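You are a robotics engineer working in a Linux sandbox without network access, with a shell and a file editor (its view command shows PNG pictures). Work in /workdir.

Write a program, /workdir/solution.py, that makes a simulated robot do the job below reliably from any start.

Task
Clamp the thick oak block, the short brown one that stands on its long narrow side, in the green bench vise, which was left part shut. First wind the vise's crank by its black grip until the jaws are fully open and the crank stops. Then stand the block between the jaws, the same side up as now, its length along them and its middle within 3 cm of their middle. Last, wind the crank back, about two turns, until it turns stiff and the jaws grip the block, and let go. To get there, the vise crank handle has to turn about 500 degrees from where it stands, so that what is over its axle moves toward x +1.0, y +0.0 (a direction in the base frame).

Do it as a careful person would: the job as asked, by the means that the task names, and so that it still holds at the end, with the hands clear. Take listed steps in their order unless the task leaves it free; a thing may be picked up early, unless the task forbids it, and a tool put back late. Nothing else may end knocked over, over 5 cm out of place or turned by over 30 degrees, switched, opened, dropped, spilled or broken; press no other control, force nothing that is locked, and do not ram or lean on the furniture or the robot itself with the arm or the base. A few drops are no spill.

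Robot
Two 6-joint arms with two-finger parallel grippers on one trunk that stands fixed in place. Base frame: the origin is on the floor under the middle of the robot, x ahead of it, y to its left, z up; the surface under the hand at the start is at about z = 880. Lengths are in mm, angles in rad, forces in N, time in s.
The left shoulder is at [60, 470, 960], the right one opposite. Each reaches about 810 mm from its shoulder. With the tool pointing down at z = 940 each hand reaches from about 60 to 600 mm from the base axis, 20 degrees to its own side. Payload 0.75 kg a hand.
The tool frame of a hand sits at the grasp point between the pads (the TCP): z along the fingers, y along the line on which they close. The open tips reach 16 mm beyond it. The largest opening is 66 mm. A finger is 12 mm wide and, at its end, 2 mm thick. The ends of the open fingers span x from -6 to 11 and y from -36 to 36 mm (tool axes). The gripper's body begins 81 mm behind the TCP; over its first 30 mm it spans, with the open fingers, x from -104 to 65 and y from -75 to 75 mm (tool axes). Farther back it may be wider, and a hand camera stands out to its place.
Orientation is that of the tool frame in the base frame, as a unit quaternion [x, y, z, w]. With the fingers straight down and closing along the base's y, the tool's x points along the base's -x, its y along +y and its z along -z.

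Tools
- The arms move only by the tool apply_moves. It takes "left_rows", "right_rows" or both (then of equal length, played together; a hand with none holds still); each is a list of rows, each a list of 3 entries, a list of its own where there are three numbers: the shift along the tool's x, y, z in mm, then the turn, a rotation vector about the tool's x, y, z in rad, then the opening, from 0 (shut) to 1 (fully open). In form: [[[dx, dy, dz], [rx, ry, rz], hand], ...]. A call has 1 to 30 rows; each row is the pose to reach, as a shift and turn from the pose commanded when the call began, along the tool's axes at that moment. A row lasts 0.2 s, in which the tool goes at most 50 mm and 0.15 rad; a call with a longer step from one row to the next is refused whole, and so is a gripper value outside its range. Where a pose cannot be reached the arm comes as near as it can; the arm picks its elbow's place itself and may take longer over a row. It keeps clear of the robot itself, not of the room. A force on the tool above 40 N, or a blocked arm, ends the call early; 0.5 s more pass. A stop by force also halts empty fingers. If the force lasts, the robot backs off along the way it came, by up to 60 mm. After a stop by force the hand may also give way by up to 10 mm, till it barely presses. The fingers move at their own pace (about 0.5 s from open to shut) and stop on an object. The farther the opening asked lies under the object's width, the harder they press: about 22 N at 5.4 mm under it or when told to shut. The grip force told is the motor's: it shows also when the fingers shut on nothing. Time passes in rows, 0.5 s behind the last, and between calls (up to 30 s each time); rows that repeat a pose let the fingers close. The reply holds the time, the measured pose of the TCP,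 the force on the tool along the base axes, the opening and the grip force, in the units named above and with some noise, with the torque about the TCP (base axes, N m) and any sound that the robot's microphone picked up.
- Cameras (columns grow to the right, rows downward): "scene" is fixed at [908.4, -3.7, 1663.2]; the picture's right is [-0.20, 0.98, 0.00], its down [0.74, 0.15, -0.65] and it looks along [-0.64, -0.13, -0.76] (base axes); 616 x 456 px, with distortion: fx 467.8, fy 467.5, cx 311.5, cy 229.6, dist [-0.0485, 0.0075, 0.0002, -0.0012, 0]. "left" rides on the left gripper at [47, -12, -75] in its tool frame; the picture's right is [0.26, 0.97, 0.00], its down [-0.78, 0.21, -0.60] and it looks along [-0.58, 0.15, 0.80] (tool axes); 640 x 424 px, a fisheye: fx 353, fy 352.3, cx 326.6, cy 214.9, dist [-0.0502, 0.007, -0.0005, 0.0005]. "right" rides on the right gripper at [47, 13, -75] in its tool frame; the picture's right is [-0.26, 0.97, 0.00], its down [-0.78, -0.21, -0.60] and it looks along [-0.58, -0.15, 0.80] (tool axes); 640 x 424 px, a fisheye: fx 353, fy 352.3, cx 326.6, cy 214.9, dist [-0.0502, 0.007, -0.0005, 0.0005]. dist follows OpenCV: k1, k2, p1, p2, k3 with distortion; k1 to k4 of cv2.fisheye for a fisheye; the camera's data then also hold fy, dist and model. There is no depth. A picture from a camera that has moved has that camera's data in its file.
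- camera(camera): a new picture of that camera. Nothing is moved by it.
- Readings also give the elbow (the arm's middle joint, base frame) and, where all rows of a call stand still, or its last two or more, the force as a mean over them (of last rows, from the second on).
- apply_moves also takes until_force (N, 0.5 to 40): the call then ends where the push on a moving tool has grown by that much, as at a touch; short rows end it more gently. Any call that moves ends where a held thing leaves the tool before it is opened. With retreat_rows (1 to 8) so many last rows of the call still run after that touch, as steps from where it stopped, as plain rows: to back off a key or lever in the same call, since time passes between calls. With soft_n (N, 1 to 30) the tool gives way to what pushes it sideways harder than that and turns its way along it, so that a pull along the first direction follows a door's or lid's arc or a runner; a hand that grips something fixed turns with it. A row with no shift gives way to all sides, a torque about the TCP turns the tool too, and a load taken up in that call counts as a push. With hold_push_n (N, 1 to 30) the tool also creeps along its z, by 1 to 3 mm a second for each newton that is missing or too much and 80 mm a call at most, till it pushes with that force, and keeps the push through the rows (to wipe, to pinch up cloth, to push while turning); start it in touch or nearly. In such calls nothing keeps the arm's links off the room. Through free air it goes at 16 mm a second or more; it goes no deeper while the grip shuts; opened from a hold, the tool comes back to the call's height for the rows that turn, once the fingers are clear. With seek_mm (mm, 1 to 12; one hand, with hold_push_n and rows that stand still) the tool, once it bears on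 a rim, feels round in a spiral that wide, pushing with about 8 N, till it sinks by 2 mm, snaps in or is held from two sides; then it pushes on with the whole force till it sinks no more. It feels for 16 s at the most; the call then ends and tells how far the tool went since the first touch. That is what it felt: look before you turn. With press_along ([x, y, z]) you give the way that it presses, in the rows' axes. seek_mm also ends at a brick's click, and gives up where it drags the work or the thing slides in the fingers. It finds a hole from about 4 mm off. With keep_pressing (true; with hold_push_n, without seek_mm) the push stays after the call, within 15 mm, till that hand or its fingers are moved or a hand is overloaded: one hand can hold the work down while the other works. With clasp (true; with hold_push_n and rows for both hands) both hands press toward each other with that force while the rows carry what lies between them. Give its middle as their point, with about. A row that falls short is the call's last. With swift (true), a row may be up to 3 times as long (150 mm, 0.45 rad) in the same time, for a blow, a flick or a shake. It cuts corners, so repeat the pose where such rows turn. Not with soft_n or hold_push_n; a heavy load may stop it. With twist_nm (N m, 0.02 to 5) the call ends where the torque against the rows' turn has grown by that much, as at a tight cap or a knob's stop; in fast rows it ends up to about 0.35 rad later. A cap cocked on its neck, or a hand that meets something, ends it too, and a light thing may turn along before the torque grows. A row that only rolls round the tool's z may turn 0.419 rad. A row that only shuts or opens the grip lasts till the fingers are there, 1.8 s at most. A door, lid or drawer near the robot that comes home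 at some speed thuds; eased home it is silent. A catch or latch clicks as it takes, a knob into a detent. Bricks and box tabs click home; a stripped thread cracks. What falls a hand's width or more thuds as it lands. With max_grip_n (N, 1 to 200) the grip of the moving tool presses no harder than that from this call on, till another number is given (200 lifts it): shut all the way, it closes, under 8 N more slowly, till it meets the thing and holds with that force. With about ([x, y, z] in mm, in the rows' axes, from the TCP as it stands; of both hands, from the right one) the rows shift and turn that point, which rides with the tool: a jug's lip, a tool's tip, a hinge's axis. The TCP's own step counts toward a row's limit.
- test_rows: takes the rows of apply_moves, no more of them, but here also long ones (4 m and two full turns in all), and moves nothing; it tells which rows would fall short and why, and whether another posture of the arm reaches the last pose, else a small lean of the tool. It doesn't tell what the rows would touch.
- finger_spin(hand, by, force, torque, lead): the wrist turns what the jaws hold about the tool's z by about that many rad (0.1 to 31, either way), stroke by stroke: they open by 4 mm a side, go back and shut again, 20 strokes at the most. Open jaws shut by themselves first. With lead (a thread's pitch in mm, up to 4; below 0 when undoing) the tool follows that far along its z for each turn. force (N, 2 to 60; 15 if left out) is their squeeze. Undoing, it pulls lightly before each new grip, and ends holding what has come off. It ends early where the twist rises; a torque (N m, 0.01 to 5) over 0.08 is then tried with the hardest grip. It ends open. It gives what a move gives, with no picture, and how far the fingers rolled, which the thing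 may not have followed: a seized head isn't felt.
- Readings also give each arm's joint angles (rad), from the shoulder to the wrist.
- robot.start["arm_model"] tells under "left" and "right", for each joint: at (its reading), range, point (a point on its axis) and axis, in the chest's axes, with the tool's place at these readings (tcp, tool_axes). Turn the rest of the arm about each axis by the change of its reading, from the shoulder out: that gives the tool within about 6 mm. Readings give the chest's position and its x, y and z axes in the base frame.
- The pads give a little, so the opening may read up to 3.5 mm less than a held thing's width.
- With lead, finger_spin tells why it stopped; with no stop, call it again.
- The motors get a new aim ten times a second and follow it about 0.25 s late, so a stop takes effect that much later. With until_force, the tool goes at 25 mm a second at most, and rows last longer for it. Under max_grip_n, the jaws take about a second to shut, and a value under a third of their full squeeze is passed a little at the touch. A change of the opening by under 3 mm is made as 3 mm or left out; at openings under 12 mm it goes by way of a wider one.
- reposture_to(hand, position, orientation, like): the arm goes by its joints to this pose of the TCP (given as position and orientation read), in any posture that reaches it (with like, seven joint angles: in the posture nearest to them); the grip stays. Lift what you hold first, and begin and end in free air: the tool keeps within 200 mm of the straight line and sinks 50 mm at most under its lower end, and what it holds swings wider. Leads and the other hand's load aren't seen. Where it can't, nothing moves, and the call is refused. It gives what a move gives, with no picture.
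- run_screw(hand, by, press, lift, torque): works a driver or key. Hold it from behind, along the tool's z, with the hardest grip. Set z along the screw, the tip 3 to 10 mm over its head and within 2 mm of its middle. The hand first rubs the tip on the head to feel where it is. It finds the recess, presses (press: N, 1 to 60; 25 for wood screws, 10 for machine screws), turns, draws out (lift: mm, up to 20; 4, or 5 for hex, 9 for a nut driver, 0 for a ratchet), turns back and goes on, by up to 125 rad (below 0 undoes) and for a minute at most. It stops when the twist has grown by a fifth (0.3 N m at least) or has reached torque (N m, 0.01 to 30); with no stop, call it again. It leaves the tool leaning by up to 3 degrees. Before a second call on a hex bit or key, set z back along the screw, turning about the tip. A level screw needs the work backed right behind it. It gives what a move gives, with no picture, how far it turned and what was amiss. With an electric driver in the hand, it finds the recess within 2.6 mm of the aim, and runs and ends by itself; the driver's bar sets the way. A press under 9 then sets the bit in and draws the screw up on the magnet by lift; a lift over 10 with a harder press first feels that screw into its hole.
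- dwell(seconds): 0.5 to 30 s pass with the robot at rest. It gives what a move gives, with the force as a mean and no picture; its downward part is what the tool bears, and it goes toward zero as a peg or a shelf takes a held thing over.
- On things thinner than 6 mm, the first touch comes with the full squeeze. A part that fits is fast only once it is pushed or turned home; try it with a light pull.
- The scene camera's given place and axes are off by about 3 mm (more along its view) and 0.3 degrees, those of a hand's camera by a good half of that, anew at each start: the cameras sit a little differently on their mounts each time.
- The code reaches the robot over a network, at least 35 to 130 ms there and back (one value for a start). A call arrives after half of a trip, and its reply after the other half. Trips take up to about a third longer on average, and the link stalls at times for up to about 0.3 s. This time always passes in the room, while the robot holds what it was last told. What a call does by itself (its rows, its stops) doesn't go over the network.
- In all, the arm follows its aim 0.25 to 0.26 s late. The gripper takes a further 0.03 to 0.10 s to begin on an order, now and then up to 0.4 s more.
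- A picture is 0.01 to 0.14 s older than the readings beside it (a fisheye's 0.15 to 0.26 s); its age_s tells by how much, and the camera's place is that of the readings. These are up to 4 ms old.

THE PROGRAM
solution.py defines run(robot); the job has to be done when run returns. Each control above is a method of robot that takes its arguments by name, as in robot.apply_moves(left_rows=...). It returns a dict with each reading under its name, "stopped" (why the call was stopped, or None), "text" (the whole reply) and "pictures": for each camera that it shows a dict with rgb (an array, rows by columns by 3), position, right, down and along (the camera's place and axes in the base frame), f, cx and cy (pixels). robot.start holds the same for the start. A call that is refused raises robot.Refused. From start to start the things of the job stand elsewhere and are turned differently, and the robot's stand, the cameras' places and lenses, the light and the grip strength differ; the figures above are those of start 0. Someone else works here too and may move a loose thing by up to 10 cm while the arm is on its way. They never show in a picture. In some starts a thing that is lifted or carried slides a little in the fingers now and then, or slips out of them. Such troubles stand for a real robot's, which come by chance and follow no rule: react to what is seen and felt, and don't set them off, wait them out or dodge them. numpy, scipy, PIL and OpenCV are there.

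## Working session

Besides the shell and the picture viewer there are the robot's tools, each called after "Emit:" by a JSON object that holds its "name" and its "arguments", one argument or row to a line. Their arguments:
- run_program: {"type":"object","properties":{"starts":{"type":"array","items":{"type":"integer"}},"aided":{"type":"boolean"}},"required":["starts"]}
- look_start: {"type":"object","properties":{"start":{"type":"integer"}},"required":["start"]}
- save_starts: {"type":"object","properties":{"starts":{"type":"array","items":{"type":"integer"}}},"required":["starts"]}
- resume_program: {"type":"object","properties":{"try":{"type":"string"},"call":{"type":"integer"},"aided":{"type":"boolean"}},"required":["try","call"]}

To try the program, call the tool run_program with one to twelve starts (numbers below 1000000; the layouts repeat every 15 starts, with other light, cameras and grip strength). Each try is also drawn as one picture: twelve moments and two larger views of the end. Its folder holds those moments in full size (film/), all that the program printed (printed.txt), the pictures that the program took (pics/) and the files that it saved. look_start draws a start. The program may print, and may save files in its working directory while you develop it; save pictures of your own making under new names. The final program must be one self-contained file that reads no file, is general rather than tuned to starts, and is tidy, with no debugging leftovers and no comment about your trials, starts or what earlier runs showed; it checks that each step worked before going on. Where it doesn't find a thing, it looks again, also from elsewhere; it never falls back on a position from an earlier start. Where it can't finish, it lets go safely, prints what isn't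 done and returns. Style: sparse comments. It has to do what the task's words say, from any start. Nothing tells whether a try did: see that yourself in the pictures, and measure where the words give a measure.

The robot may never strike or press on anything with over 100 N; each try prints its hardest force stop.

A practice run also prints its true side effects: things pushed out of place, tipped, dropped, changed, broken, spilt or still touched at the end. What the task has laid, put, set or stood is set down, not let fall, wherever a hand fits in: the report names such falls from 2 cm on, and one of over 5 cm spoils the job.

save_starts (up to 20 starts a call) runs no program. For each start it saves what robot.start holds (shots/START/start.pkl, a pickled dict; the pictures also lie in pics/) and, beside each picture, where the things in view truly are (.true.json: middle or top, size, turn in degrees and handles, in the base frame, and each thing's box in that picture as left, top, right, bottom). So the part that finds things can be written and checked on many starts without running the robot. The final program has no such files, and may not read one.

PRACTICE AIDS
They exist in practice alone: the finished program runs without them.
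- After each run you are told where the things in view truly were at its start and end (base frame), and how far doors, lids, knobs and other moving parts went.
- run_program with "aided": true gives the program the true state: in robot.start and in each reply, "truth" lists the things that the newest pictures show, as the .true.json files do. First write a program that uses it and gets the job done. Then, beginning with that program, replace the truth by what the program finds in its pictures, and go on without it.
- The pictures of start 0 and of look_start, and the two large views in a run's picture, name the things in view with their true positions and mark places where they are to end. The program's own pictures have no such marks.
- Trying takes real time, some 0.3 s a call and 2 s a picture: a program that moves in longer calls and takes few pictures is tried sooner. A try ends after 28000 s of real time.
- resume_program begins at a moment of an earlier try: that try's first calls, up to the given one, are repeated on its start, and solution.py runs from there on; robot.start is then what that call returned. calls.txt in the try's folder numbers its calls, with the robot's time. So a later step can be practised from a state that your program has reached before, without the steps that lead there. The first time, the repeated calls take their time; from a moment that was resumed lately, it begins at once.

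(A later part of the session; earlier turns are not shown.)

```bash
cd /workdir/dev; cat p6_block.py
```

```text
# ---------------------------------------------------------------- the block

OVER_JAWS = JAW_Z - SLIDE_Z
HOVER = OVER_JAWS + 28
Carry = namedtuple("Carry", "arm grip turn lean share")
FINGERTIPS = np.array([2.5, 0, 16])


def on_block(turn, tilt):
    """The tool on the block, shallow enough for the fingertips to stay above the jaws."""
    return upright(0, 0, 0, turn) * Pose(UP * (BLOCK[2] / 2 - 7), leaning(tilt))


def on_edge(along, lean, tilt, spin):
    """The shut fingertips on the lying block, just inside the edge over its foot."""
    axes = rot([-rad(lean), 0, 0]) @ leaning(tilt) @ rot(UP * spin)
    return LYING.inv() * Pose([along, BLOCK[2] / 2 - 9, BLOCK[1]] - axes @ FINGERTIPS, axes)


def in_vise(turn, lean=0.0, above=0.0):
    """The block over its seat. Higher up it may lean toward the arm, which gains reach."""
    foot = Pose(UP * (SLIDE_Z + above), rot([0, rad(lean) * ramp(above, 25, OVER_JAWS + 10), 0]))
    return foot * upright(0, 0, BLOCK[2] / 2, turn)


def way_over(arm, start, hover, share):
    """The tool's stops from the bench to over the vise; it rises, level, over the given share of the way."""
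    turn = rot(max(share, 0) * rotvec(hover.R @ start.R.T)[2] * UP)
    via = Pose(hover.p + (1 - share) * (start.p - hover.p) * [1, 1, 0], turn @ start.R)
    elbow = min(0.8, arm.solve(hover)[2])
    return [arm.drawn_in(start.shifted(30 * UP), elbow), arm.drawn_in(via, elbow), hover]


class Handler:
    """Takes the block to the vise with one hand, while the other hand's camera watches it go in."""

    def __init__(self, job):
        self.job = job
        self.carry = self.arm = self.grip = self.left_at = None
        self.trail, self.cameras = [], ["scene"]

    def plan(self, block):
        """The easiest hold and way over for a block that stands there; None if there is none."""
        job, holds = self.job, []
        vise = [(vise_shape(job.angle), job.vise)]
        for arm, side, tilt, turn, lean in product(job.arms, (0, np.pi), range(-70, 71, 5), (np.pi / 2, -np.pi / 2),
                                                   (0, 5, -5, 10, -10)):
            grip, hover = on_block(side, tilt), job.vise * in_vise(turn, lean, HOVER)
            ends = [pose * grip for pose in (block, hover.shifted(15 * UP), job.vise * in_vise(turn))]
            ease = min(arm.ease(arm.solve(pose)) for pose in ends)
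            if ease > 0.02:
                room = min(arm.room(arm.solve(ends[0]), [*vise, (BENCH_SHAPE, job.vise)]),
                           distance(ends[2](HAND_POINTS[4:]), vise) + 5)
                cost = abs(tilt) / 500 + 0.1 * (tilt < 0) + abs(lean) / 200 + block.gap(hover)[1] / 10
                if room > 10:
                    holds.append((min(room, 30) / 150 - cost, ease, Carry(arm, grip, turn, lean, 0)))
        options = []
        for merit, ease, carry in sorted(holds, key=lambda hold: -hold[0] - min(hold[1], 0.4))[:25]:
            arm, grip = carry.arm, carry.grip
            body = np.vstack([grip.inv()(BLOCK_POINTS), HAND_POINTS])
            for share in (-0.15, 0, 0.2, 0.4, 0.6):
                stops = way_over(arm, block * grip, job.vise * in_vise(carry.turn, carry.lean, HOVER) * grip, share)
                postures = [arm.solve(pose) for pose in (block * grip, *stops)]
                path = legs(postures, 0.08)
                least = min(ease, *map(arm.ease, path))
                poses = [arm.at(q) for q in (postures[0], *path)]
                gaps = np.array([distance(pose(body), vise) for pose in poses])
                gone = norm(np.array([pose.p for pose in poses]) - poses[0].p)
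                gap = min(gaps[gone > 45].min(), 25) if gaps.min() > min(20, gaps[0] - 3) else 0
                tilt = max(np.arccos(min(1, (pose * grip.inv()).R[2, 2])) for pose in poses)
                if least > 0.02 and gap > 10 and tilt < 0.45:
                    options.append((merit + min(least, 0.4) + gap / 100 - abs(share) / 50, carry._replace(share=share)))
                    DBG_OPT(options[-1][0], arm.side, np.degrees(np.arccos(-grip.R[2, 2])), carry.turn, carry.lean, share, least, gap, np.degrees(tilt))  # DBG
        DBG_OPT()  # DBG
        return max(options, key=lambda option: option[0])[1] if options else None

    def sight(self, camera, block, shift, least):
        """The block in a new picture, near a guess; None if it is not there."""
        view, blockers = self.job.look(camera), self.job.blockers(camera)
        fit = max((search(view, block_shape, block, 0.0, loose(view, block, s, s / 2), blockers) for s in (shift, 2 * shift)),
                  key=lambda fit: fit.score)
        DBG_BLOCK(self.job, view, fit)  # DBG
        there = fit.count > 30 and fit.cover + 2 * fit.match > least and woodiness(view, fit.pose, blockers) > 0.7
        return fit.pose if there else None

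    def viewpoint(self, arm, block, grip):
        """A posture from which the hand's camera has all of the block in view."""
        hold, options = block * grip, []
        for far, turn in product((230, 200, 270), (0, -15, 15, -30, 30, 45)):
            axes = hold.R @ rot([0, rad(turn), 0])
            ray = axes @ arm.mount.R @ unit(np.array([0, -0.25, 1]))
            q = arm.solve(arm.drawn_in(Pose(block.p - far * ray - axes @ arm.mount.p, axes), 0.6))
            if arm.ease(q) > 0.05:
                room = arm.room(q, self.job.obstacles(arm))
                options.append((min(room, 55) - abs(turn) / 5 - abs(far - 230) / 10, tuple(q)))
        return np.array(max(options)[1]) if options else None

    def close_in(self, arm, block, grip):
        """Brings the open hand to just over its hold. The block as seen from there; None if it is not."""
        job = self.job
        job.park(other=arm)
        if not arm.travel(self.viewpoint(arm, block, grip), job.obstacles(arm)):
            return None
        seen = self.sight(arm.side, block, 14, 1.75)
        if seen is None:
            return None
        things = job.obstacles(arm, clutter=False) + [(block_shape(), seen)]
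        if not arm.travel(arm.solve(arm.drawn_in((seen * grip).shifted(65 * UP), 0.55)), things):
            return None
        for _ in range(3):
            arm.reach(arm.drawn_in((seen * grip).shifted(33 * UP), 0.33), 3, 15.0, stops=2)
            before, seen = seen, self.sight(arm.side, seen, 4, 0.7)
            if seen is None:
                self.withdraw(arm, 1.0)
                return None
            if abs((seen.p - before.p) @ cross(before.R[:, 0], UP)) < 4:
                break
        return seen

    def pick(self, block):
        """Takes hold of the standing block. False if that did not work."""
        carry = self.plan(block)
        seen = carry and self.close_in(carry.arm, block, carry.grip)
        if seen is None:
            return False
        arm, hold = carry.arm, seen * carry.grip
        if arm.reach(hold.shifted(14 * UP), 6, 10.0) and arm.reach(hold, 3.5, 10.0):
            LOG("grasp off", arm.pose.p - hold.p, seen.p, arm.q, "lead", arm.aim.p - arm.pose.p)  # DBG
            self.carry, self.arm, self.grip = carry, arm, seen.inv() * arm.pose
            if abs(arm.pose.p[2] - hold.p[2]) < 6.5 and arm.fingers(0.0) and self.holding():
                self.trail = [arm.pose]
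                return True
        LOG("PICK FAILED", arm.width)  # DBG
        self.left_at = seen.p
        self.withdraw(arm, 1.0)
        return False

    def plan_tipping(self, block):
        """The arm and the place of its fingertips for tipping the lying block up; None if there is none."""
        job, options, out = self.job, [], -block.R[:, 2]
        for arm, along, lean, tilt, spin in product(job.arms, range(-48, 49, 16), range(-5, 31, 5), range(-60, 61, 10), (0, np.pi)):
            grip = on_edge(along, lean, tilt, spin)
            poses = [(block * grip).shifted(a * out + b * UP) for a, b in ((0, 0), (40, -20), (60, 10))]
            ease = arm.ease_along(poses)
            if ease > 0.08:
                room = min(min(arm.room(arm.solve(pose), [(vise_shape(job.angle), job.vise)]),
                               pose(HAND_POINTS[4:])[:, 2].min() - BENCH) for pose in poses)
                if room > 5:
                    cost = abs(lean - 25) / 100 + abs(tilt) / 400 + abs(along) / 600
                    options.append((min(ease, 0.25) + min(room, 25) / 100 - cost, arm, grip))
                    DBG_OPT(options[-1][0], arm.side, along, lean, tilt, np.degrees(spin), ease, room)  # DBG
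        DBG_OPT()  # DBG
        return max(options, key=lambda option: option[0])[1:] if options else None

    def tip_up(self, block):
        """Stands the fallen block on its foot again, which faces where it fell: presses that edge and draws it out."""
        if (self.left_at - block.p) @ block.R[:, 2] > 0:
            block = Pose(block.p, rot(UP * np.pi) @ block.R)
        plan = self.plan_tipping(block)
        seen = plan and self.close_in(plan[0], block, plan[1])
        if seen is None:
            return False
        (arm, grip), out = plan, -block.R[:, 2]
        self.left_at = block.p + 80 * out
        if arm.fingers(0.0) and arm.reach((seen * grip).shifted(12 * UP), 2, 10.0, stops=1):
            free, went = arm.aim, True
            while went and arm.force[2] < 28 and arm.aim.p[2] > free.p[2] - 45 and arm.pose.p[2] > BENCH + 25:
                before = arm.pose.p[2]
                went = arm.through([arm.aim.shifted(-7 * UP)])
                free = arm.aim if before - arm.pose.p[2] > 3 else free
            DBG_TIP("down", arm); self.job.look(arm.side)  # DBG
            start = arm.pose
            for _ in range(8):
                went = went and (arm.pose.p - start.p) @ out < 30 and arm.through([arm.aim.shifted(9 * out)])
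                if went: DBG_TIP("draw", arm)  # DBG
            arm.through([arm.aim.shifted(15 * out + max(free.p[2] - arm.aim.p[2], 0) * UP)], 10.0)
            DBG_TIP("off", arm)  # DBG
        self.withdraw(arm, 0.0, (45, 90))
        DBG_TIP("end", arm)  # DBG
        return True

    def withdraw(self, arm, opening, heights=(30, 60)):
        """Opens the hand and lifts it clear of the block."""
        start, self.trail = arm.pose, []
        arm.fingers(opening)
        for height in heights:
            arm.reach(arm.drawn_in(start.shifted(height * UP), np.clip(arm.q[2] - 0.1, 0.3, 0.6)), 8, 12.0, stops=3)
        arm.fingers(1.0)

    def holding(self):
        return abs(self.arm.width - BLOCK[1] + 1) < 5

    def held(self):
        return self.arm.pose * self.grip.inv()

    def target(self, above):
        return self.job.vise * in_vise(self.carry.turn, self.carry.lean, above)

    def post(self):
        """Brings the other hand's camera to where it looks along the jaws."""
        job, options = self.job, []
        watcher = next(arm for arm in job.arms if arm is not self.arm)
        centre = job.vise([0, 0, JAW_Z + 5])
        worker = [solid for above in (0, HOVER)
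                  for solid in self.arm.solids(self.arm.solve(self.target(above) * self.grip))]
        for bearing, rise, far, roll in product(range(0, 360, 15), (15, 30), (270, 330), range(-180, 180, 30)):
            ray = -job.vise.R @ rot(UP * rad(bearing)) @ rot([0, -rad(rise), 0]) @ EYE[0]
            right = unit(cross(ray, UP))
            axes = np.column_stack([right, cross(ray, right), ray]) @ rot(UP * rad(roll)) @ rot([-0.15, 0, 0])
            eye = Pose(centre - far * ray, axes)
            q = watcher.solve(eye * watcher.mount.inv())
            if watcher.ease(q) > 0.15 and q[2] > 0.9:
                rays = unit(self.target(30)(BLOCK_POINTS[::5]) - eye.p)
                hidden = np.mean([cast(shape, at.inv()(eye.p), rays @ at.R).min(0) < far - 90 for shape, at in worker])
                askew = abs(abs(np.cos(rad(bearing))) - 0.4)
                options.append((-askew - 4 * hidden - far / 600 - np.abs(q - watcher.q).sum() / 20, tuple(q)))
        things = job.obstacles(watcher)
        free = (np.array(q) for _, q in sorted(options, reverse=True) if watcher.room(np.array(q), things + worker) > 60)
        posted = any(watcher.travel(q, things) for q in islice(free, 3))
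        self.cameras = [watcher.side] * posted + ["scene"]
        LOG("post", posted, watcher.pose.p, watcher.q)  # DBG

    def locate(self, block, spread):
        """The block's pose against the vise, both seen in the same pictures; None if no camera shows it."""
        job, found = self.job, None
        for camera in self.cameras:
            view, blockers = job.look(camera), job.blockers(camera)
            if job.align(view, [(block_shape(), block)]):
                fit = search(view, block_shape, block, 0.0, spread, blockers)
                DBG_HELD(job, view, fit, block)  # DBG
                if fit.match > 0.3 and fit.count > 15 and woodiness(view, fit.pose, blockers) > 0.6:
                    found, block, spread = fit.pose, fit.pose, fit.spread
        return found

    def measure(self, doubt):
        """Corrects the hold by what the cameras show, for the arm's error and for a slide in the fingers."""
        for size in (doubt, 2.5 * doubt):
            block = self.held()
            block = self.locate(block, freedoms(block, size * np.array([6, 4, 5]), size * np.array([2, 4, 2]), self.arm.pose.p))
            if block is not None:
                self.grip = block.inv() * self.arm.pose
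                return True
        return False

    def move(self, above, within, stops=3):
        return self.arm.reach(self.target(above) * self.grip, within, 12.0, stops=stops) and self.holding()

    def bring(self):
        """Lifts the block and carries it to over the jaws."""
        arm = self.arm
        if arm.q[2] < 0.78:
            arm.fold(0.85)
            LOG("fold", arm.q, arm.pose.p - self.trail[0].p, arm.force)  # DBG
        for stop in way_over(arm, self.trail[0], self.target(HOVER) * self.grip, self.carry.share):
            arrived = self.holding() and arm.reach(stop, 6, 20.0, straight=False, stops=5)
            LOG("carry", arm.pose.p - stop.p, arm.aim.p - arm.pose.p, arm.q, arm.force, arm.width, DBG_TRUE("oak corner block", "centre"))  # DBG
            if not (arrived and self.holding()):
                return False
            self.trail.append(stop)
        return True

    def line_up(self, above, doubt):
        for _ in range(6):
            if not self.measure(doubt):
                return False
            off, doubt = (self.held()(BLOCK_POINTS) - self.target(above)(BLOCK_POINTS)) @ self.job.vise.R, 1.0
            LOG("over", above, np.abs(off).max(0))  # DBG
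            if (np.abs(off) < [3.2, 8, 6]).all():
                return True
            self.move(above, 1.5)
            if not self.holding():
                return False
        return np.abs(off[:, 0]).max() < 5

    def lower(self):
        """Lets the block down until it bears, and takes the push off again."""
        arm, free, still = self.arm, self.arm.aim, 0
        while still < 2 or arm.aim.p[2] > arm.pose.p[2] - 7:
            before = arm.pose.p[2]
            if not arm.through([arm.aim.shifted(-5 * UP)]) or not self.holding() or before < BENCH + 50:
                return
            free, still = (arm.aim, 0) if before - arm.pose.p[2] > 1.5 else (free, still + 1)
            LOG("lower", self.held().p - self.target(0).p, arm.aim.p - arm.pose.p, arm.force, DBG_TRUE("oak corner block", "centre"))  # DBG
        arm.through([free.shifted(min(arm.pose.p[2] + 6 - free.p[2], 0) * UP)], 5.0)

    def insert(self):
        """Lines the block up with the jaws and stands it on the slide between them."""
        if not (self.line_up(HOVER, 2.0) and self.move(OVER_JAWS + 9, 2) and self.line_up(OVER_JAWS + 9, 1.0)):
            return False
        for above in (OVER_JAWS - 4, 38, 25, 15, 5):
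            if not self.move(above, 3, stops=1) or (above == 25 and not self.measure(1.0)):
                return False
            LOG("down", above, self.held().p - self.target(above).p, self.arm.aim.p - self.arm.pose.p, self.arm.force, DBG_TRUE("oak corner block", "centre"))  # DBG
        self.lower()
        self.measure(1.0)
        LOG("seated", self.held().p - self.target(0).p)  # DBG
        return self.holding() and (np.abs(self.job.vise.inv()(self.held().p) - in_vise(0).p) < [8, 18, 10]).all()

    def place(self):
        """Stands the held block in the vise and lets go. If that fails, it goes back on the bench."""
        self.post()
        if self.bring():
            for _ in range(3):
                if self.insert():
                    self.left_at = self.held().p
                    self.withdraw(self.arm, 0.8)
                    return True
                LOG("INSERT FAILED", self.arm.width)  # DBG
                if not self.holding():
                    break
                self.move(HOVER, 5)
        self.put_back()
        return False

    def put_back(self):
        if not self.trail:
            return
        arm = self.arm
        LOG("PUT BACK", arm.width)  # DBG
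        for stop in self.trail[:0:-1] + [arm.drawn_in(self.trail[0].shifted(20 * UP), 0.35)]:
            if self.holding():
                arm.reach(stop, 5, 15.0, straight=False, stops=3)
        if self.holding():
            self.lower()
        self.left_at = self.held().p
        self.withdraw(arm, 1.0)
```

```bash
cd /workdir/dev; cat p4_arm.py p5_crank.py
```

```text
# ---------------------------------------------------------------- arms

class Unfinished(Exception):
    pass


ORIGIN = Pose([0, 0, 0])
WRIST = np.array([0, 0, -200.0])
TRUNK = [slab(-245, 180, 605, 700, 835), Rod(np.array([-205.0, 0, 835]), np.array([-205.0, 0, 1600]), 40, OTHER)], ORIGIN
HAND_BODY = [slab(-104, -25, 30, -135, -81), slab(-30, 30, 75, -135, -65), slab(25, 68, 35, -95, -62),
             slab(-24, 24, 50, -65, -25), slab(-12, 14, 34, -25, 16)]
HAND_POINTS = np.vstack([grid((-6, 11), (-36, 36), 16), grid((-25, 22), (-55, 55), -40), grid((-60,), (-30, 30), -135)]
                        + [grid((-28, 28), (-75, 0, 75), z) for z in (-65, -100)]
                        + [grid((65,), (-35, 0, 35), z) for z in (-62, -95)]
                        + [grid((-104,), (-30, 0, 30), z) for z in (-85, -120)]
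                        + [grid((-35, 35), (-35, 35), z) for z in (-160, -215)])
SHOULDER, ELBOW = np.eye(6)[1:3]


def distance(points, things):
    """Least distance of the points from a list of (shape, pose)."""
    least = np.inf
    for shape, pose in things:
        local = pose.inv()(points)
        for part in shape:
            if isinstance(part, Box):
                over = np.maximum(part.lo - local, local - part.hi)
                d = norm(np.maximum(over, 0)) + np.minimum(over.max(1), 0)
            else:
                span = part.b - part.a
                share = np.clip((local - part.a) @ span / (span @ span), 0, 1)
                d = norm(local - part.a - np.outer(share, span)) - part.r
            least = min(least, d.min())
    return least


def swing(a, b, axis):
    return np.arctan2(cross(a, b) @ axis, a @ b - (a @ axis) * (b @ axis))


def cross(a, b):
    return np.array([a[1] * b[2] - a[2] * b[1], a[2] * b[0] - a[0] * b[2], a[0] * b[1] - a[1] * b[0]])


def wrap(angle):
    return (angle + np.pi) % (2 * np.pi) - np.pi


def leaning(tilt):
    """Tool axes with the fingers down and leaning toward +x."""
    return rot([0, np.pi - rad(tilt), 0])


def line(start, goal, step):
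    turn = rotvec(start.R.T @ goal.R)
    n = max(1, int(np.ceil(max(norm(goal.p - start.p) / step, norm(turn) / 0.13))))
    return [Pose(start.p + (goal.p - start.p) * i / n, start.R @ rot(turn * i / n)) for i in range(1, n + 1)]


def joined(stops, step):
    return [pose for a, b in zip(stops, stops[1:]) for pose in line(a, b, step)]


def legs(stops, step=0.025):
    """Postures evenly spaced between the given ones."""
    return [q for a, b in zip(stops, stops[1:]) for q in np.linspace(a, b, int(np.abs(b - a).max() / step) + 2)[1:]]


class Arm:
    JOINTS = [0, 1, 3, 4, 5, 6]

    def __init__(self, robot, side):
        self.robot, self.side = robot, side
        model = robot.start["arm_model"][side]
        chest = Pose(robot.start["chest position"], np.array(robot.start["chest axes"]).T)
        self.limits = np.array(model["range"])[self.JOINTS]
        self.points = chest(np.array(model["point"])[self.JOINTS])
        self.axes = unit(np.array(model["axis"])[self.JOINTS] @ chest.R.T)
        self.tool = chest * Pose(model["tcp"], Rotation.from_matrix(np.array(model["tool_axes"]).T).as_matrix())
        self.tool, self.points, self.axes = self.chain(-np.array(model["at"])[self.JOINTS])
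        self.shoulder = self.points[1]
        self.read(robot.start)
        self.aim, self.opening = self.pose, 1.0
        self.mount = self.pose.inv() * View(robot.start["pictures"][side], side).pose

    def chain(self, q):
        frame, points, axes = ORIGIN, [], []
        for point, axis, angle in zip(self.points, self.axes, q):
            points.append(frame(point))
            axes.append(frame.R @ axis)
            turn = rot(axis * angle)
            frame = frame * Pose(point - turn @ point, turn)
        return frame * self.tool, np.array(points), np.array(axes)

    def at(self, q):
        return self.chain(q)[0]

    def solve(self, pose, bend=1):
        """Joint angles for a pose, elbow up and the wrist bent to the given side; stretched if out of reach."""
        a, (_, shoulder, elbow, _, wrist, _) = self.axes, self.points
        turn = pose.R @ self.tool.R.T
        target = pose.p + turn @ (wrist - self.tool.p) - shoulder
        upper, lower = elbow - shoulder, wrist - elbow
        cosine = (target @ target - upper @ upper - lower @ lower) / (2 * norm(upper) * norm(lower))
        q0 = swing(cross(a[1], UP), target, a[0])
        q2 = np.arccos(np.clip(cosine, -1, 1)) - swing(upper, lower, a[2])
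        q1 = swing(upper + rot(a[2] * q2) @ lower, rot(-a[0] * q0) @ target, a[1])
        rest = (rot(a[0] * q0) @ rot(a[1] * q1) @ rot(a[2] * q2)).T @ turn
        q4 = bend * np.arccos(np.clip(a[3] @ rest @ a[5] * np.sign(a[3] @ a[5]), -1, 1))
        q3 = swing(rot(a[4] * q4) @ a[5], rest @ a[5], a[3])
        q5 = swing(a[4], (rot(a[3] * q3) @ rot(a[4] * q4)).T @ rest @ a[4], a[5])
        return np.array([q0, q1, q2, q3, q4, q5])

    def near(self, pose):
        """Joint angles for a pose in the arm's present kind of posture."""
        return self.q + wrap(self.solve(pose, 1 if self.q[4] > 0 else -1) - self.q)

    def drawn_in(self, pose, elbow):
        """The pose, shifted toward the shoulder until the elbow is bent this much."""
        inward = unit((self.shoulder - pose(WRIST)) * [1, 1, 0])
        options = (pose.shifted(d * inward) for d in range(0, 150, 2))
        return next((option for option in options if self.solve(option)[2] >= elbow), pose)

    def ease(self, q):
        """Margin (rad) of a posture from joint limits, a straight elbow and a straight wrist."""
        return min((q - self.limits[:, 0]).min(), (self.limits[:, 1] - q).min(), 0.6 * (q[2] - 0.22), abs(q[4]) - 0.2)

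    def ease_along(self, poses, bend=1):
        postures = [self.solve(pose, bend) for pose in poses]
        least = min(map(self.ease, postures))
        return least if least < 0 or np.abs(np.diff(postures, axis=0)).max(initial=0) < 0.7 else -1.0

    def room(self, q, things):
        """Distance of the hand and forearm from the things and from the robot itself."""
        pose, points, _ = self.chain(q)
        forearm = points[2] + np.outer([0, 0.25, 0.5, 0.75], points[4] - points[2])
        hand = pose(HAND_POINTS)
        return min(distance(np.vstack([hand, forearm - 35 * UP, forearm + 35 * UP]), [TRUNK, *things]),
                   distance(hand, [(self.links(pose, points)[:2], ORIGIN)]))

    def links(self, pose, points):
        ends = [self.shoulder - 130 * UP, self.shoulder, points[2], points[4], pose([0, 0, -120])]
        return [Rod(a, b, r, OTHER) for a, b, r in zip(ends, ends[1:], (55, 45, 40, 40))]

    def solids(self, q=None):
        pose, points, _ = self.chain(self.q if q is None else q)
        return [(self.links(pose, points), ORIGIN), (HAND_BODY, pose)]

    def read(self, reply):
        name = self.side + "_"
        self.pose = Pose(reply[name + "position"], Rotation.from_quat(reply[name + "orientation"]).as_matrix())
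        self.q = np.array(reply[name + "joint angles"])[self.JOINTS]
        self.force = np.array(reply[name + "ft_force"])
        self.width = reply[name + "width"]

    def play(self, poses, opening=None):
        """Runs through the poses, one a row. False if a stop cut that short."""
        if opening is not None:
            self.opening = opening
        poses = joined([self.aim, *poses], 48.0)
        for i in range(0, len(poses), 30):
            part, back = poses[i:i + 30], self.aim.inv()
            rows = [[(back * pose).p.tolist(), rotvec((back * pose).R).tolist(), self.opening] for pose in part]
            reply = self.robot.apply_moves(**{self.side + "_rows": rows})
            self.read(reply)
            self.aim = self.pose if reply["stopped"] else part[-1]
            DBG_REPLY(self, reply)  # DBG
            if reply["stopped"]:
                return False
        return True

    def through(self, goals, step=30.0, opening=None):
        return self.play(joined([self.aim, *goals], step) + goals[-1:], opening)

    def follow(self, postures, step=45.0):
        poses, marks = [self.at(q) for q in postures], [self.aim]
        for pose, after in zip(poses, poses[1:]):
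            if marks[-1].gap(after)[0] > 0.9 * step or marks[-1].gap(after)[1] > 0.125:
                marks.append(pose)
        return self.through(marks[1:] + poses[-1:], step)

    def fingers(self, opening):
        return any(self.play([self.aim] * 4, opening) for _ in range(3))

    def reach(self, goal, within=2.0, step=20.0, straight=True, stops=0):
        """Brings the reading to the goal. The command leads by what each soft, sticking joint needs."""
        end, before, extra, width = self.near(goal), None, np.zeros(6), self.width
        for _ in range(7 + stops):
            off, turn = self.pose.gap(goal)
            if off < within and turn < 0.01 * within:
                break
            now = self.near(self.pose)
            if before is not None:
                stuck = (np.abs(now - before) < 0.3 * np.abs(end - before)) & ((end - now) * (end - before) > 0)
                extra = np.clip(2 * extra + end - now, -0.008, 0.008) * stuck
            path = [self.near(pose) for pose in line(self.pose, goal, 10.0)] if straight else legs([now, end], 0.01)
            path = np.array(path) + self.near(self.aim) - now + extra
            path[:, 2] = np.maximum(path[:, 2], 0.28)
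            lead, before = self.at(path[-1]).p - goal.p, now
            if norm(lead) > 70 or lead[2] < -25:
                break
            if not self.follow(path, step):
                stops, before = stops - 1, None
                if stops < 0 or self.width < width - 10:
                    return False
        if self.pose.gap(goal)[0] > within: LOG("  reach off", self.side, self.pose.p - goal.p, "lead", self.aim.p - self.pose.p)  # DBG
        return self.pose.gap(goal)[0] < within + 4

    def fold(self, elbow):
        """Bends a stretched elbow and lifts the hand a little.

        Drawing straight in would add the friction of shoulder and elbow up to a stop by force,
        so the hand rises by the shoulder alone and comes down by the elbow alone.
        """
        start, by = self.near(self.aim), max(elbow - self.q[2], 0)
        top = start - (by / 2 + 0.09) * SHOULDER
        path = legs([start, top - 0.035 * (SHOULDER + ELBOW), top, top + by * ELBOW], 0.01)
        wrists = [self.at(q)(WRIST) - self.at(start)(WRIST) for q in path]
        return self.follow([self.near(self.aim.shifted(shift)) for shift in wrists], 15.0)

    def route(self, end, things):
        """Postures from here to the given one that keep clear of the things; None if none are found."""
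        def clear(path, rate):
            return all(self.room(q, things) > min(40.0, ends[0] + rate * norm(q - start), ends[1] + rate * norm(q - end))
                       for q in path[::3])

        def lifted(q, height):
            return [self.solve(self.drawn_in(self.at(q).shifted(height * UP), 0.5), np.sign(q[4]))] if height else []

        start, rng = self.q, np.random.default_rng(0)
        ends = self.room(start, things) - 8, self.room(end, things) - 8
        options = [[]] + [lifted(start, a) + lifted(end, b)
                          for h in (60, 120, 200) for a, b in ((h, 0), (0, h), (h, h))]
        middle = (start + end) / 2 + [0, -0.3, -0.2, 0, 0, 0]
        options += [[middle + rng.normal(size=6) * (0.1 + i / 250)] for i in range(150)]
        options += [lifted(start, 100) + stops + lifted(end, 100) for stops in options[10::2]]
        for rate, stops in product((60, 25), options):
            if all(self.ease(q) > 0 for q in stops) and clear(legs([start, *stops, end]), rate):
                return legs([start, *stops, end])
        return None

    def reposture(self, q):
        pose = self.at(q)
        try:
            reply = self.robot.reposture_to(hand=self.side, position=pose.p.tolist(), like=np.insert(q, 2, 0).tolist(),
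                                            orientation=Rotation.from_matrix(pose.R).as_quat().tolist())
        except self.robot.Refused:
            LOG("reposture refused", q, self.q)  # DBG
            return False
        self.read(reply)
        self.aim = self.pose if reply["stopped"] else pose
        LOG("reposture", q, self.q, reply["stopped"])  # DBG
        return not reply["stopped"]

    def travel(self, end, things):
        """Goes to a posture through free air, by the joints where the wrist is straight. True on arrival."""
        for _ in range(4):
            path = None if end is None or self.ease(end) < 0 else self.route(end, things)
            if path is None:
                LOG(self.side, "NO ROUTE", self.q, end)  # DBG
                return False
            parts = [(straight, list(part)) for straight, part in groupby(path, key=lambda q: abs(q[4]) < 0.2)]
            went = all(self.reposture(part[-1]) if straight else self.follow(part) for straight, part in parts)
            if went and np.abs(self.q - end).max() < 0.3:
                return True
            LOG(self.side, "NOT THERE", self.q, end)  # DBG
            if went:
                return self.reposture(end)
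            if self.q[2] > 1.3:
                break
        return False


# ---------------------------------------------------------------- the crank

STEP = rad(15)
TILTS = (20, 30, 40, 50, 60, 70, 80)
ROLLS = np.arange(-8, 9) * STEP
BACK = 27.0


def on_grip(angle, tilt, roll, back=0.0):
    """The tool on the crank's grip, or backed off along its fingers, in the vise's frame."""
    axes = rot([roll, 0, 0]) @ rot(UP * np.pi) @ leaning(tilt)
    return Pose(crank_point(angle) + axes[:, 2] * (np.array([0, 3, 3]) - back), axes)


class Drift:
    """Maps true poses to readings, or back: the joints' errors shift the wrist and turn the hand about it."""

    def __init__(self, before=ORIGIN, after=ORIGIN):
        self.turn, self.shift = after.R @ before.R.T, after(WRIST) - before(WRIST)

    def __call__(self, pose):
        axes = self.turn @ pose.R
        return Pose(pose(WRIST) + self.shift - axes @ WRIST, axes)


class Crank:
    """Winds in strokes: the grip is fixed to its bar, so the hand rolls with it and then takes hold anew."""

    def __init__(self, job):
        self.job, self.stance = job, None
        self.to_reading = self.to_truth = Drift()
        self.arm = min(job.arms, key=lambda arm: norm(arm.shoulder - job.vise([400, 0, 0])))
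        self.surveys = {bend: self.survey(bend) for bend in (1, -1)}
        worst = {bend: min(max(self.strokes(bend, a * STEP, way), default=[-9])[0] for a in range(24) for way in (1, -1))
                 for bend in self.surveys}
        self.bend = 1 if worst[1] > worst[-1] - 0.15 else -1
        LOG("crank arm", self.arm.side, worst)  # DBG

    def comfort(self, angle, pose, bend):
        """Margin and posture for a pose in the vise's frame, with the crank at this angle."""
        arm, vise = self.arm, self.job.vise
        q = arm.solve(self.to_reading(vise * pose), bend)
        if arm.ease(q) < 0:
            return -1.0, q
        bar = np.array([crank_point(angle, 158, r) for r in range(-60, 89, 15)] + [crank_point(angle, 162, 0)])
        room = min(arm.room(q, []) / 2 - 7, distance(pose(HAND_POINTS), [(BENCH_SHAPE, ORIGIN)]) - 10,
                   distance(pose(HAND_POINTS[4:]), [(vise_shape(angle)[6:-1], ORIGIN)]) - 5,
                   distance(bar, [(HAND_BODY[:-1], pose)]) - 8)
        return min(arm.ease(q), room / 50), q

    def survey(self, bend):
        """Margin and posture of holding the grip, by tilt, crank angle and roll."""
        ease = np.zeros((len(TILTS), 24, len(ROLLS)))
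        postures = np.zeros(ease.shape + (6,))
        for t, a, r in np.ndindex(ease.shape):
            ease[t, a, r], postures[t, a, r] = self.comfort(a * STEP, on_grip(a * STEP, TILTS[t], ROLLS[r]), bend)
            if ease[t, a, r] > 0:
                backed = self.comfort(a * STEP, on_grip(a * STEP, TILTS[t], ROLLS[r], BACK), bend)[0]
                ease[t, a, r] = min(ease[t, a, r], backed + 0.04)
        return ease, postures

    def strokes(self, bend, angle, way, wanted=8 * STEP):
        """Yields the merit, stance (tilt and first roll) and length of each stroke that can follow."""
        ease, postures = self.surveys[bend]
        first = int(np.round(angle / STEP))
        for t, r in np.ndindex(len(TILTS), len(ROLLS)):
            last = t, first % 24, r
            least, elbow = ease[last], 1.8
            for n in range(1, min(8, r if way > 0 else len(ROLLS) - 1 - r) + 1):
                here = t, (first + way * n) % 24, r - way * n
                least, elbow = min(least, ease[here]), min(elbow, postures[here][2])
                if least < 0.06 or np.abs(postures[here] - postures[last]).max() > 0.7:
                    break
                last, length = here, n * STEP + way * (first * STEP - angle)
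                merit = 1.5 * min(length / wanted, 1) + 3 * min(least, 0.3) + 7 * min(least, 0.16) + 0.8 * elbow
                merit -= abs(TILTS[t] - 52) / 150 + ROLLS[r] ** 4 / 60
                yield merit, (TILTS[t], ROLLS[r] + first * STEP - angle), length

    def plan(self, way, wanted, avoid, firm):
        """The best next stroke, unlike the stances to avoid. For a firm push a pad stands square to it."""
        options = []
        for merit, (tilt, roll), length in self.strokes(self.bend, self.job.angle, way, wanted):
            merit -= sum(abs(tilt - t) < 15 and abs(roll - r) < 1.5 * STEP for t, r in avoid)
            options.append((merit - 0.8 * firm * np.sin(roll + self.job.angle) ** 2, (tilt, roll), length))
        if not options:
            raise Unfinished("the hand cannot follow the crank any further")
        return max(options)[1:]

    def sight(self):
        """Finds the crank in the hand's own picture, which also tells the arm's error."""
        job, arm, view = self.job, self.arm, self.job.look(self.arm.side)

        def fitted(pose, angle, shift, tilt, crank):
            S = merged(freedoms(pose, [shift] * 3, [tilt] * 3, arm.pose.p), freedoms(pose, crank=crank))
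            return search(view, vise_shape, pose, angle, S, [(BENCH_SHAPE + IN_JAWS * job.loaded, pose)])

        expected, fits = arm.pose * self.to_truth(arm.pose).inv() * job.vise, []
        for pose, shift, least in (expected, 7, 0.46), (expected, 14, 0.43), (job.vise, 10, 0.33):
            body = fitted(pose, job.angle, shift, 3, 8).pose
            turn = max(rad(np.arange(-180, 180, 2)), key=lambda t: crank_support(view, body, job.angle + t) - 1.5 * abs(t))
            fits.append(fitted(body, job.angle + turn, 3, 1.5, 2))
            fit = max(fits, key=lambda fit: fit.score)
            DBG_SIGHT(job, arm, view, fit, crank_support(view, fit.pose, fit.angle))  # DBG
            crank = crank_support(view, fit.pose, fit.angle)
            if fit.count > 60 and crank > 6 and fit.match + min(crank, 20) / 150 > least:
                true, job.angle = job.vise * fit.pose.inv() * arm.pose, fit.angle
                self.to_reading, self.to_truth = Drift(true, arm.pose), Drift(arm.pose, true)
                return True
        return False

    def command(self, pose):
        return self.to_reading(self.job.vise * pose)

    def passable(self, path, margin=0.0):
        margins, postures = zip(*(self.comfort(self.job.angle, pose, self.bend) for pose in path))
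        return min(margins) > margin and np.abs(np.diff(postures, axis=0)).max() < 0.7

    def standoff(self, stance):
        """A pose well clear of the crank from which the hand can go straight to the grip."""
        near = on_grip(self.job.angle, *stance, BACK)
        finger, margin = -near.R[:, 2], min(self.comfort(self.job.angle, near, self.bend)[0] - 0.02, 0)
        options = (near.shifted(far * unit(way)) for far in (85, 60, 40, 25)
                   for way in (finger, finger + UP, finger + EYE[0], UP + EYE[0] / 2, UP))
        return next((pose for pose in options
                     if self.passable([near, *line(near, pose, 15.0)], margin) and self.passable([pose, pose], 0.12)), near)

    def leave(self):
        if self.stance is not None:
            stance, self.stance = self.stance, None
            self.arm.fingers(1.0)
            for pose in on_grip(self.job.angle, *stance, BACK), self.standoff(stance):
                self.arm.reach(self.command(pose), 8, stops=1)

    def approach(self, stance):
        """Brings the open hand up to the grip and makes sure of where the grip is."""
        job, arm, before = self.job, self.arm, self.job.angle
        path = [on_grip(job.angle, *s, BACK) for s in np.linspace(self.stance or stance, stance, 16)]
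        if self.stance is not None and self.passable(path):
            went = arm.through([self.command(pose) for pose in path], 15.0)
        else:
            self.leave()
            there = arm.travel(arm.solve(self.command(self.standoff(stance)), self.bend), job.obstacles(arm))
            if not there or not self.sight() or abs(job.angle - before) > STEP:
                return False
            went = arm.reach(self.command(on_grip(job.angle, *stance, BACK)), 5)
        if went:
            self.stance = stance
        elif self.stance is not None:
            self.stance = min((self.stance, stance), key=lambda s: arm.pose.gap(self.command(on_grip(before, *s)))[1])
        return went and self.sight() and abs(job.angle - before) < 2 * STEP

    def take(self, stance):
        if self.approach(stance) and self.arm.reach(self.command(on_grip(self.job.angle, *stance)), 2.5, 12.0):
            LOG("  take", np.degrees(self.job.angle), stance[0], np.degrees(stance[1]), "off", self.arm.pose.p - self.command(on_grip(self.job.angle, *stance)).p, self.arm.q)  # DBG
            if self.arm.fingers(0.0) and 13 < self.arm.width < 25:
                return True
        LOG("  TAKE FAILED", stance, self.arm.width)  # DBG
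        self.leave()
        return False

    def hand(self):
        return self.job.vise.inv() * self.to_truth(self.arm.pose)

    def stroke(self, way, length, firm):
        """Turns the held crank and lets go. A firm stroke feels its way; True if the crank then stands."""
        job, arm, first, held = self.job, self.arm, self.job.angle, self.hand()

        def turned(by):
            turn = rot([-way * by, 0, 0])
            return self.command(Pose(UP * AXLE_Z - turn @ UP * AXLE_Z - [way * by * LEAD, 0, 0], turn) * held)

        def ahead(by):
            return unit(turned(by + 0.01).p - turned(by).p)

        sent, done, lift, miss, stands = 0.0, 0.0, 0.0, np.zeros(3), False
        while (done if firm else sent) < length and not stands and arm.width > 12:
            start, sent = sent, sent + rad(3) if firm else min(sent + rad(20), length)
            if firm:
                near = min(sent, done + rad(6))
                poses = line(arm.aim, turned(near).shifted(miss + ahead(done) * CRANK_R * (sent - near)), 10.0)
            else:
                rows = max(5, int(np.abs(arm.near(turned(sent)) - arm.near(turned(start))).max() / 0.08))
                poses = [turned(by).shifted(miss + lift * UP) for by in np.linspace(start, sent, rows + 1)[1:]]
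            went = arm.play(poses + poses[-1:])
            step = wrap(way * swing(held.p - UP * AXLE_Z, self.hand().p - UP * AXLE_Z, -EYE[0]) - done)
            done += step
            miss = 0.7 * (arm.pose.p - turned(done).p)
            lift = 0.0 if firm else np.clip(lift + 0.8 * (turned(sent).p - turned(done).p)[2], -8, 32)
            LOG("    sent %.0f done %.1f lead %.1f" % tuple(np.degrees([first + way * sent, first + way * done, sent - done])), "push %.0f F %.0f" % (-arm.force @ ahead(done), norm(arm.force)), arm.force, arm.width, arm.pose.p - arm.aim.p, lift, miss, DBG_TRUE("vise crank handle", "now"))  # DBG
            stiff = firm and step < rad(1.5) and norm(arm.force) > 33
            stands = not went or stiff or sent - done > rad(28)
        job.angle = first + way * done
        self.stance = self.stance[0], self.stance[1] - way * done
        arm.play(line(arm.aim, turned(done).shifted(miss + lift / 2 * UP), 10.0))
        arm.fingers(1.0)
        return stands

    def wind(self, way, due, doubt):
        """Winds until the crank stands against the hand: at the angle due, or twice within doubt short of it."""
        job, avoid, stood = self.job, [], np.inf
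        for _ in range(45):
            left = way * (due - job.angle)
            if left < -np.pi / 2 or len(avoid) > 7:
                break
            firm = left < rad(50)
            wanted = max(left, 0) + rad(25) if firm else min(left - rad(25), 8 * STEP)
            stance, length = self.plan(way, wanted, avoid, firm)
            if not self.take(stance):
                avoid.append(stance)
            elif not self.stroke(way, length if firm else min(length, wanted), firm):
                avoid = []
            else:
                self.arm.reach(self.command(on_grip(job.angle, *self.stance, BACK)), 6)
                self.sight()
                left, again = way * (due - job.angle), abs(job.angle - stood) < rad(3)
                if firm and left < (doubt if again else 0):
                    self.leave()
                    return True
                avoid, stood = (avoid if again else []) + [stance], job.angle
        self.leave()
        return False
```

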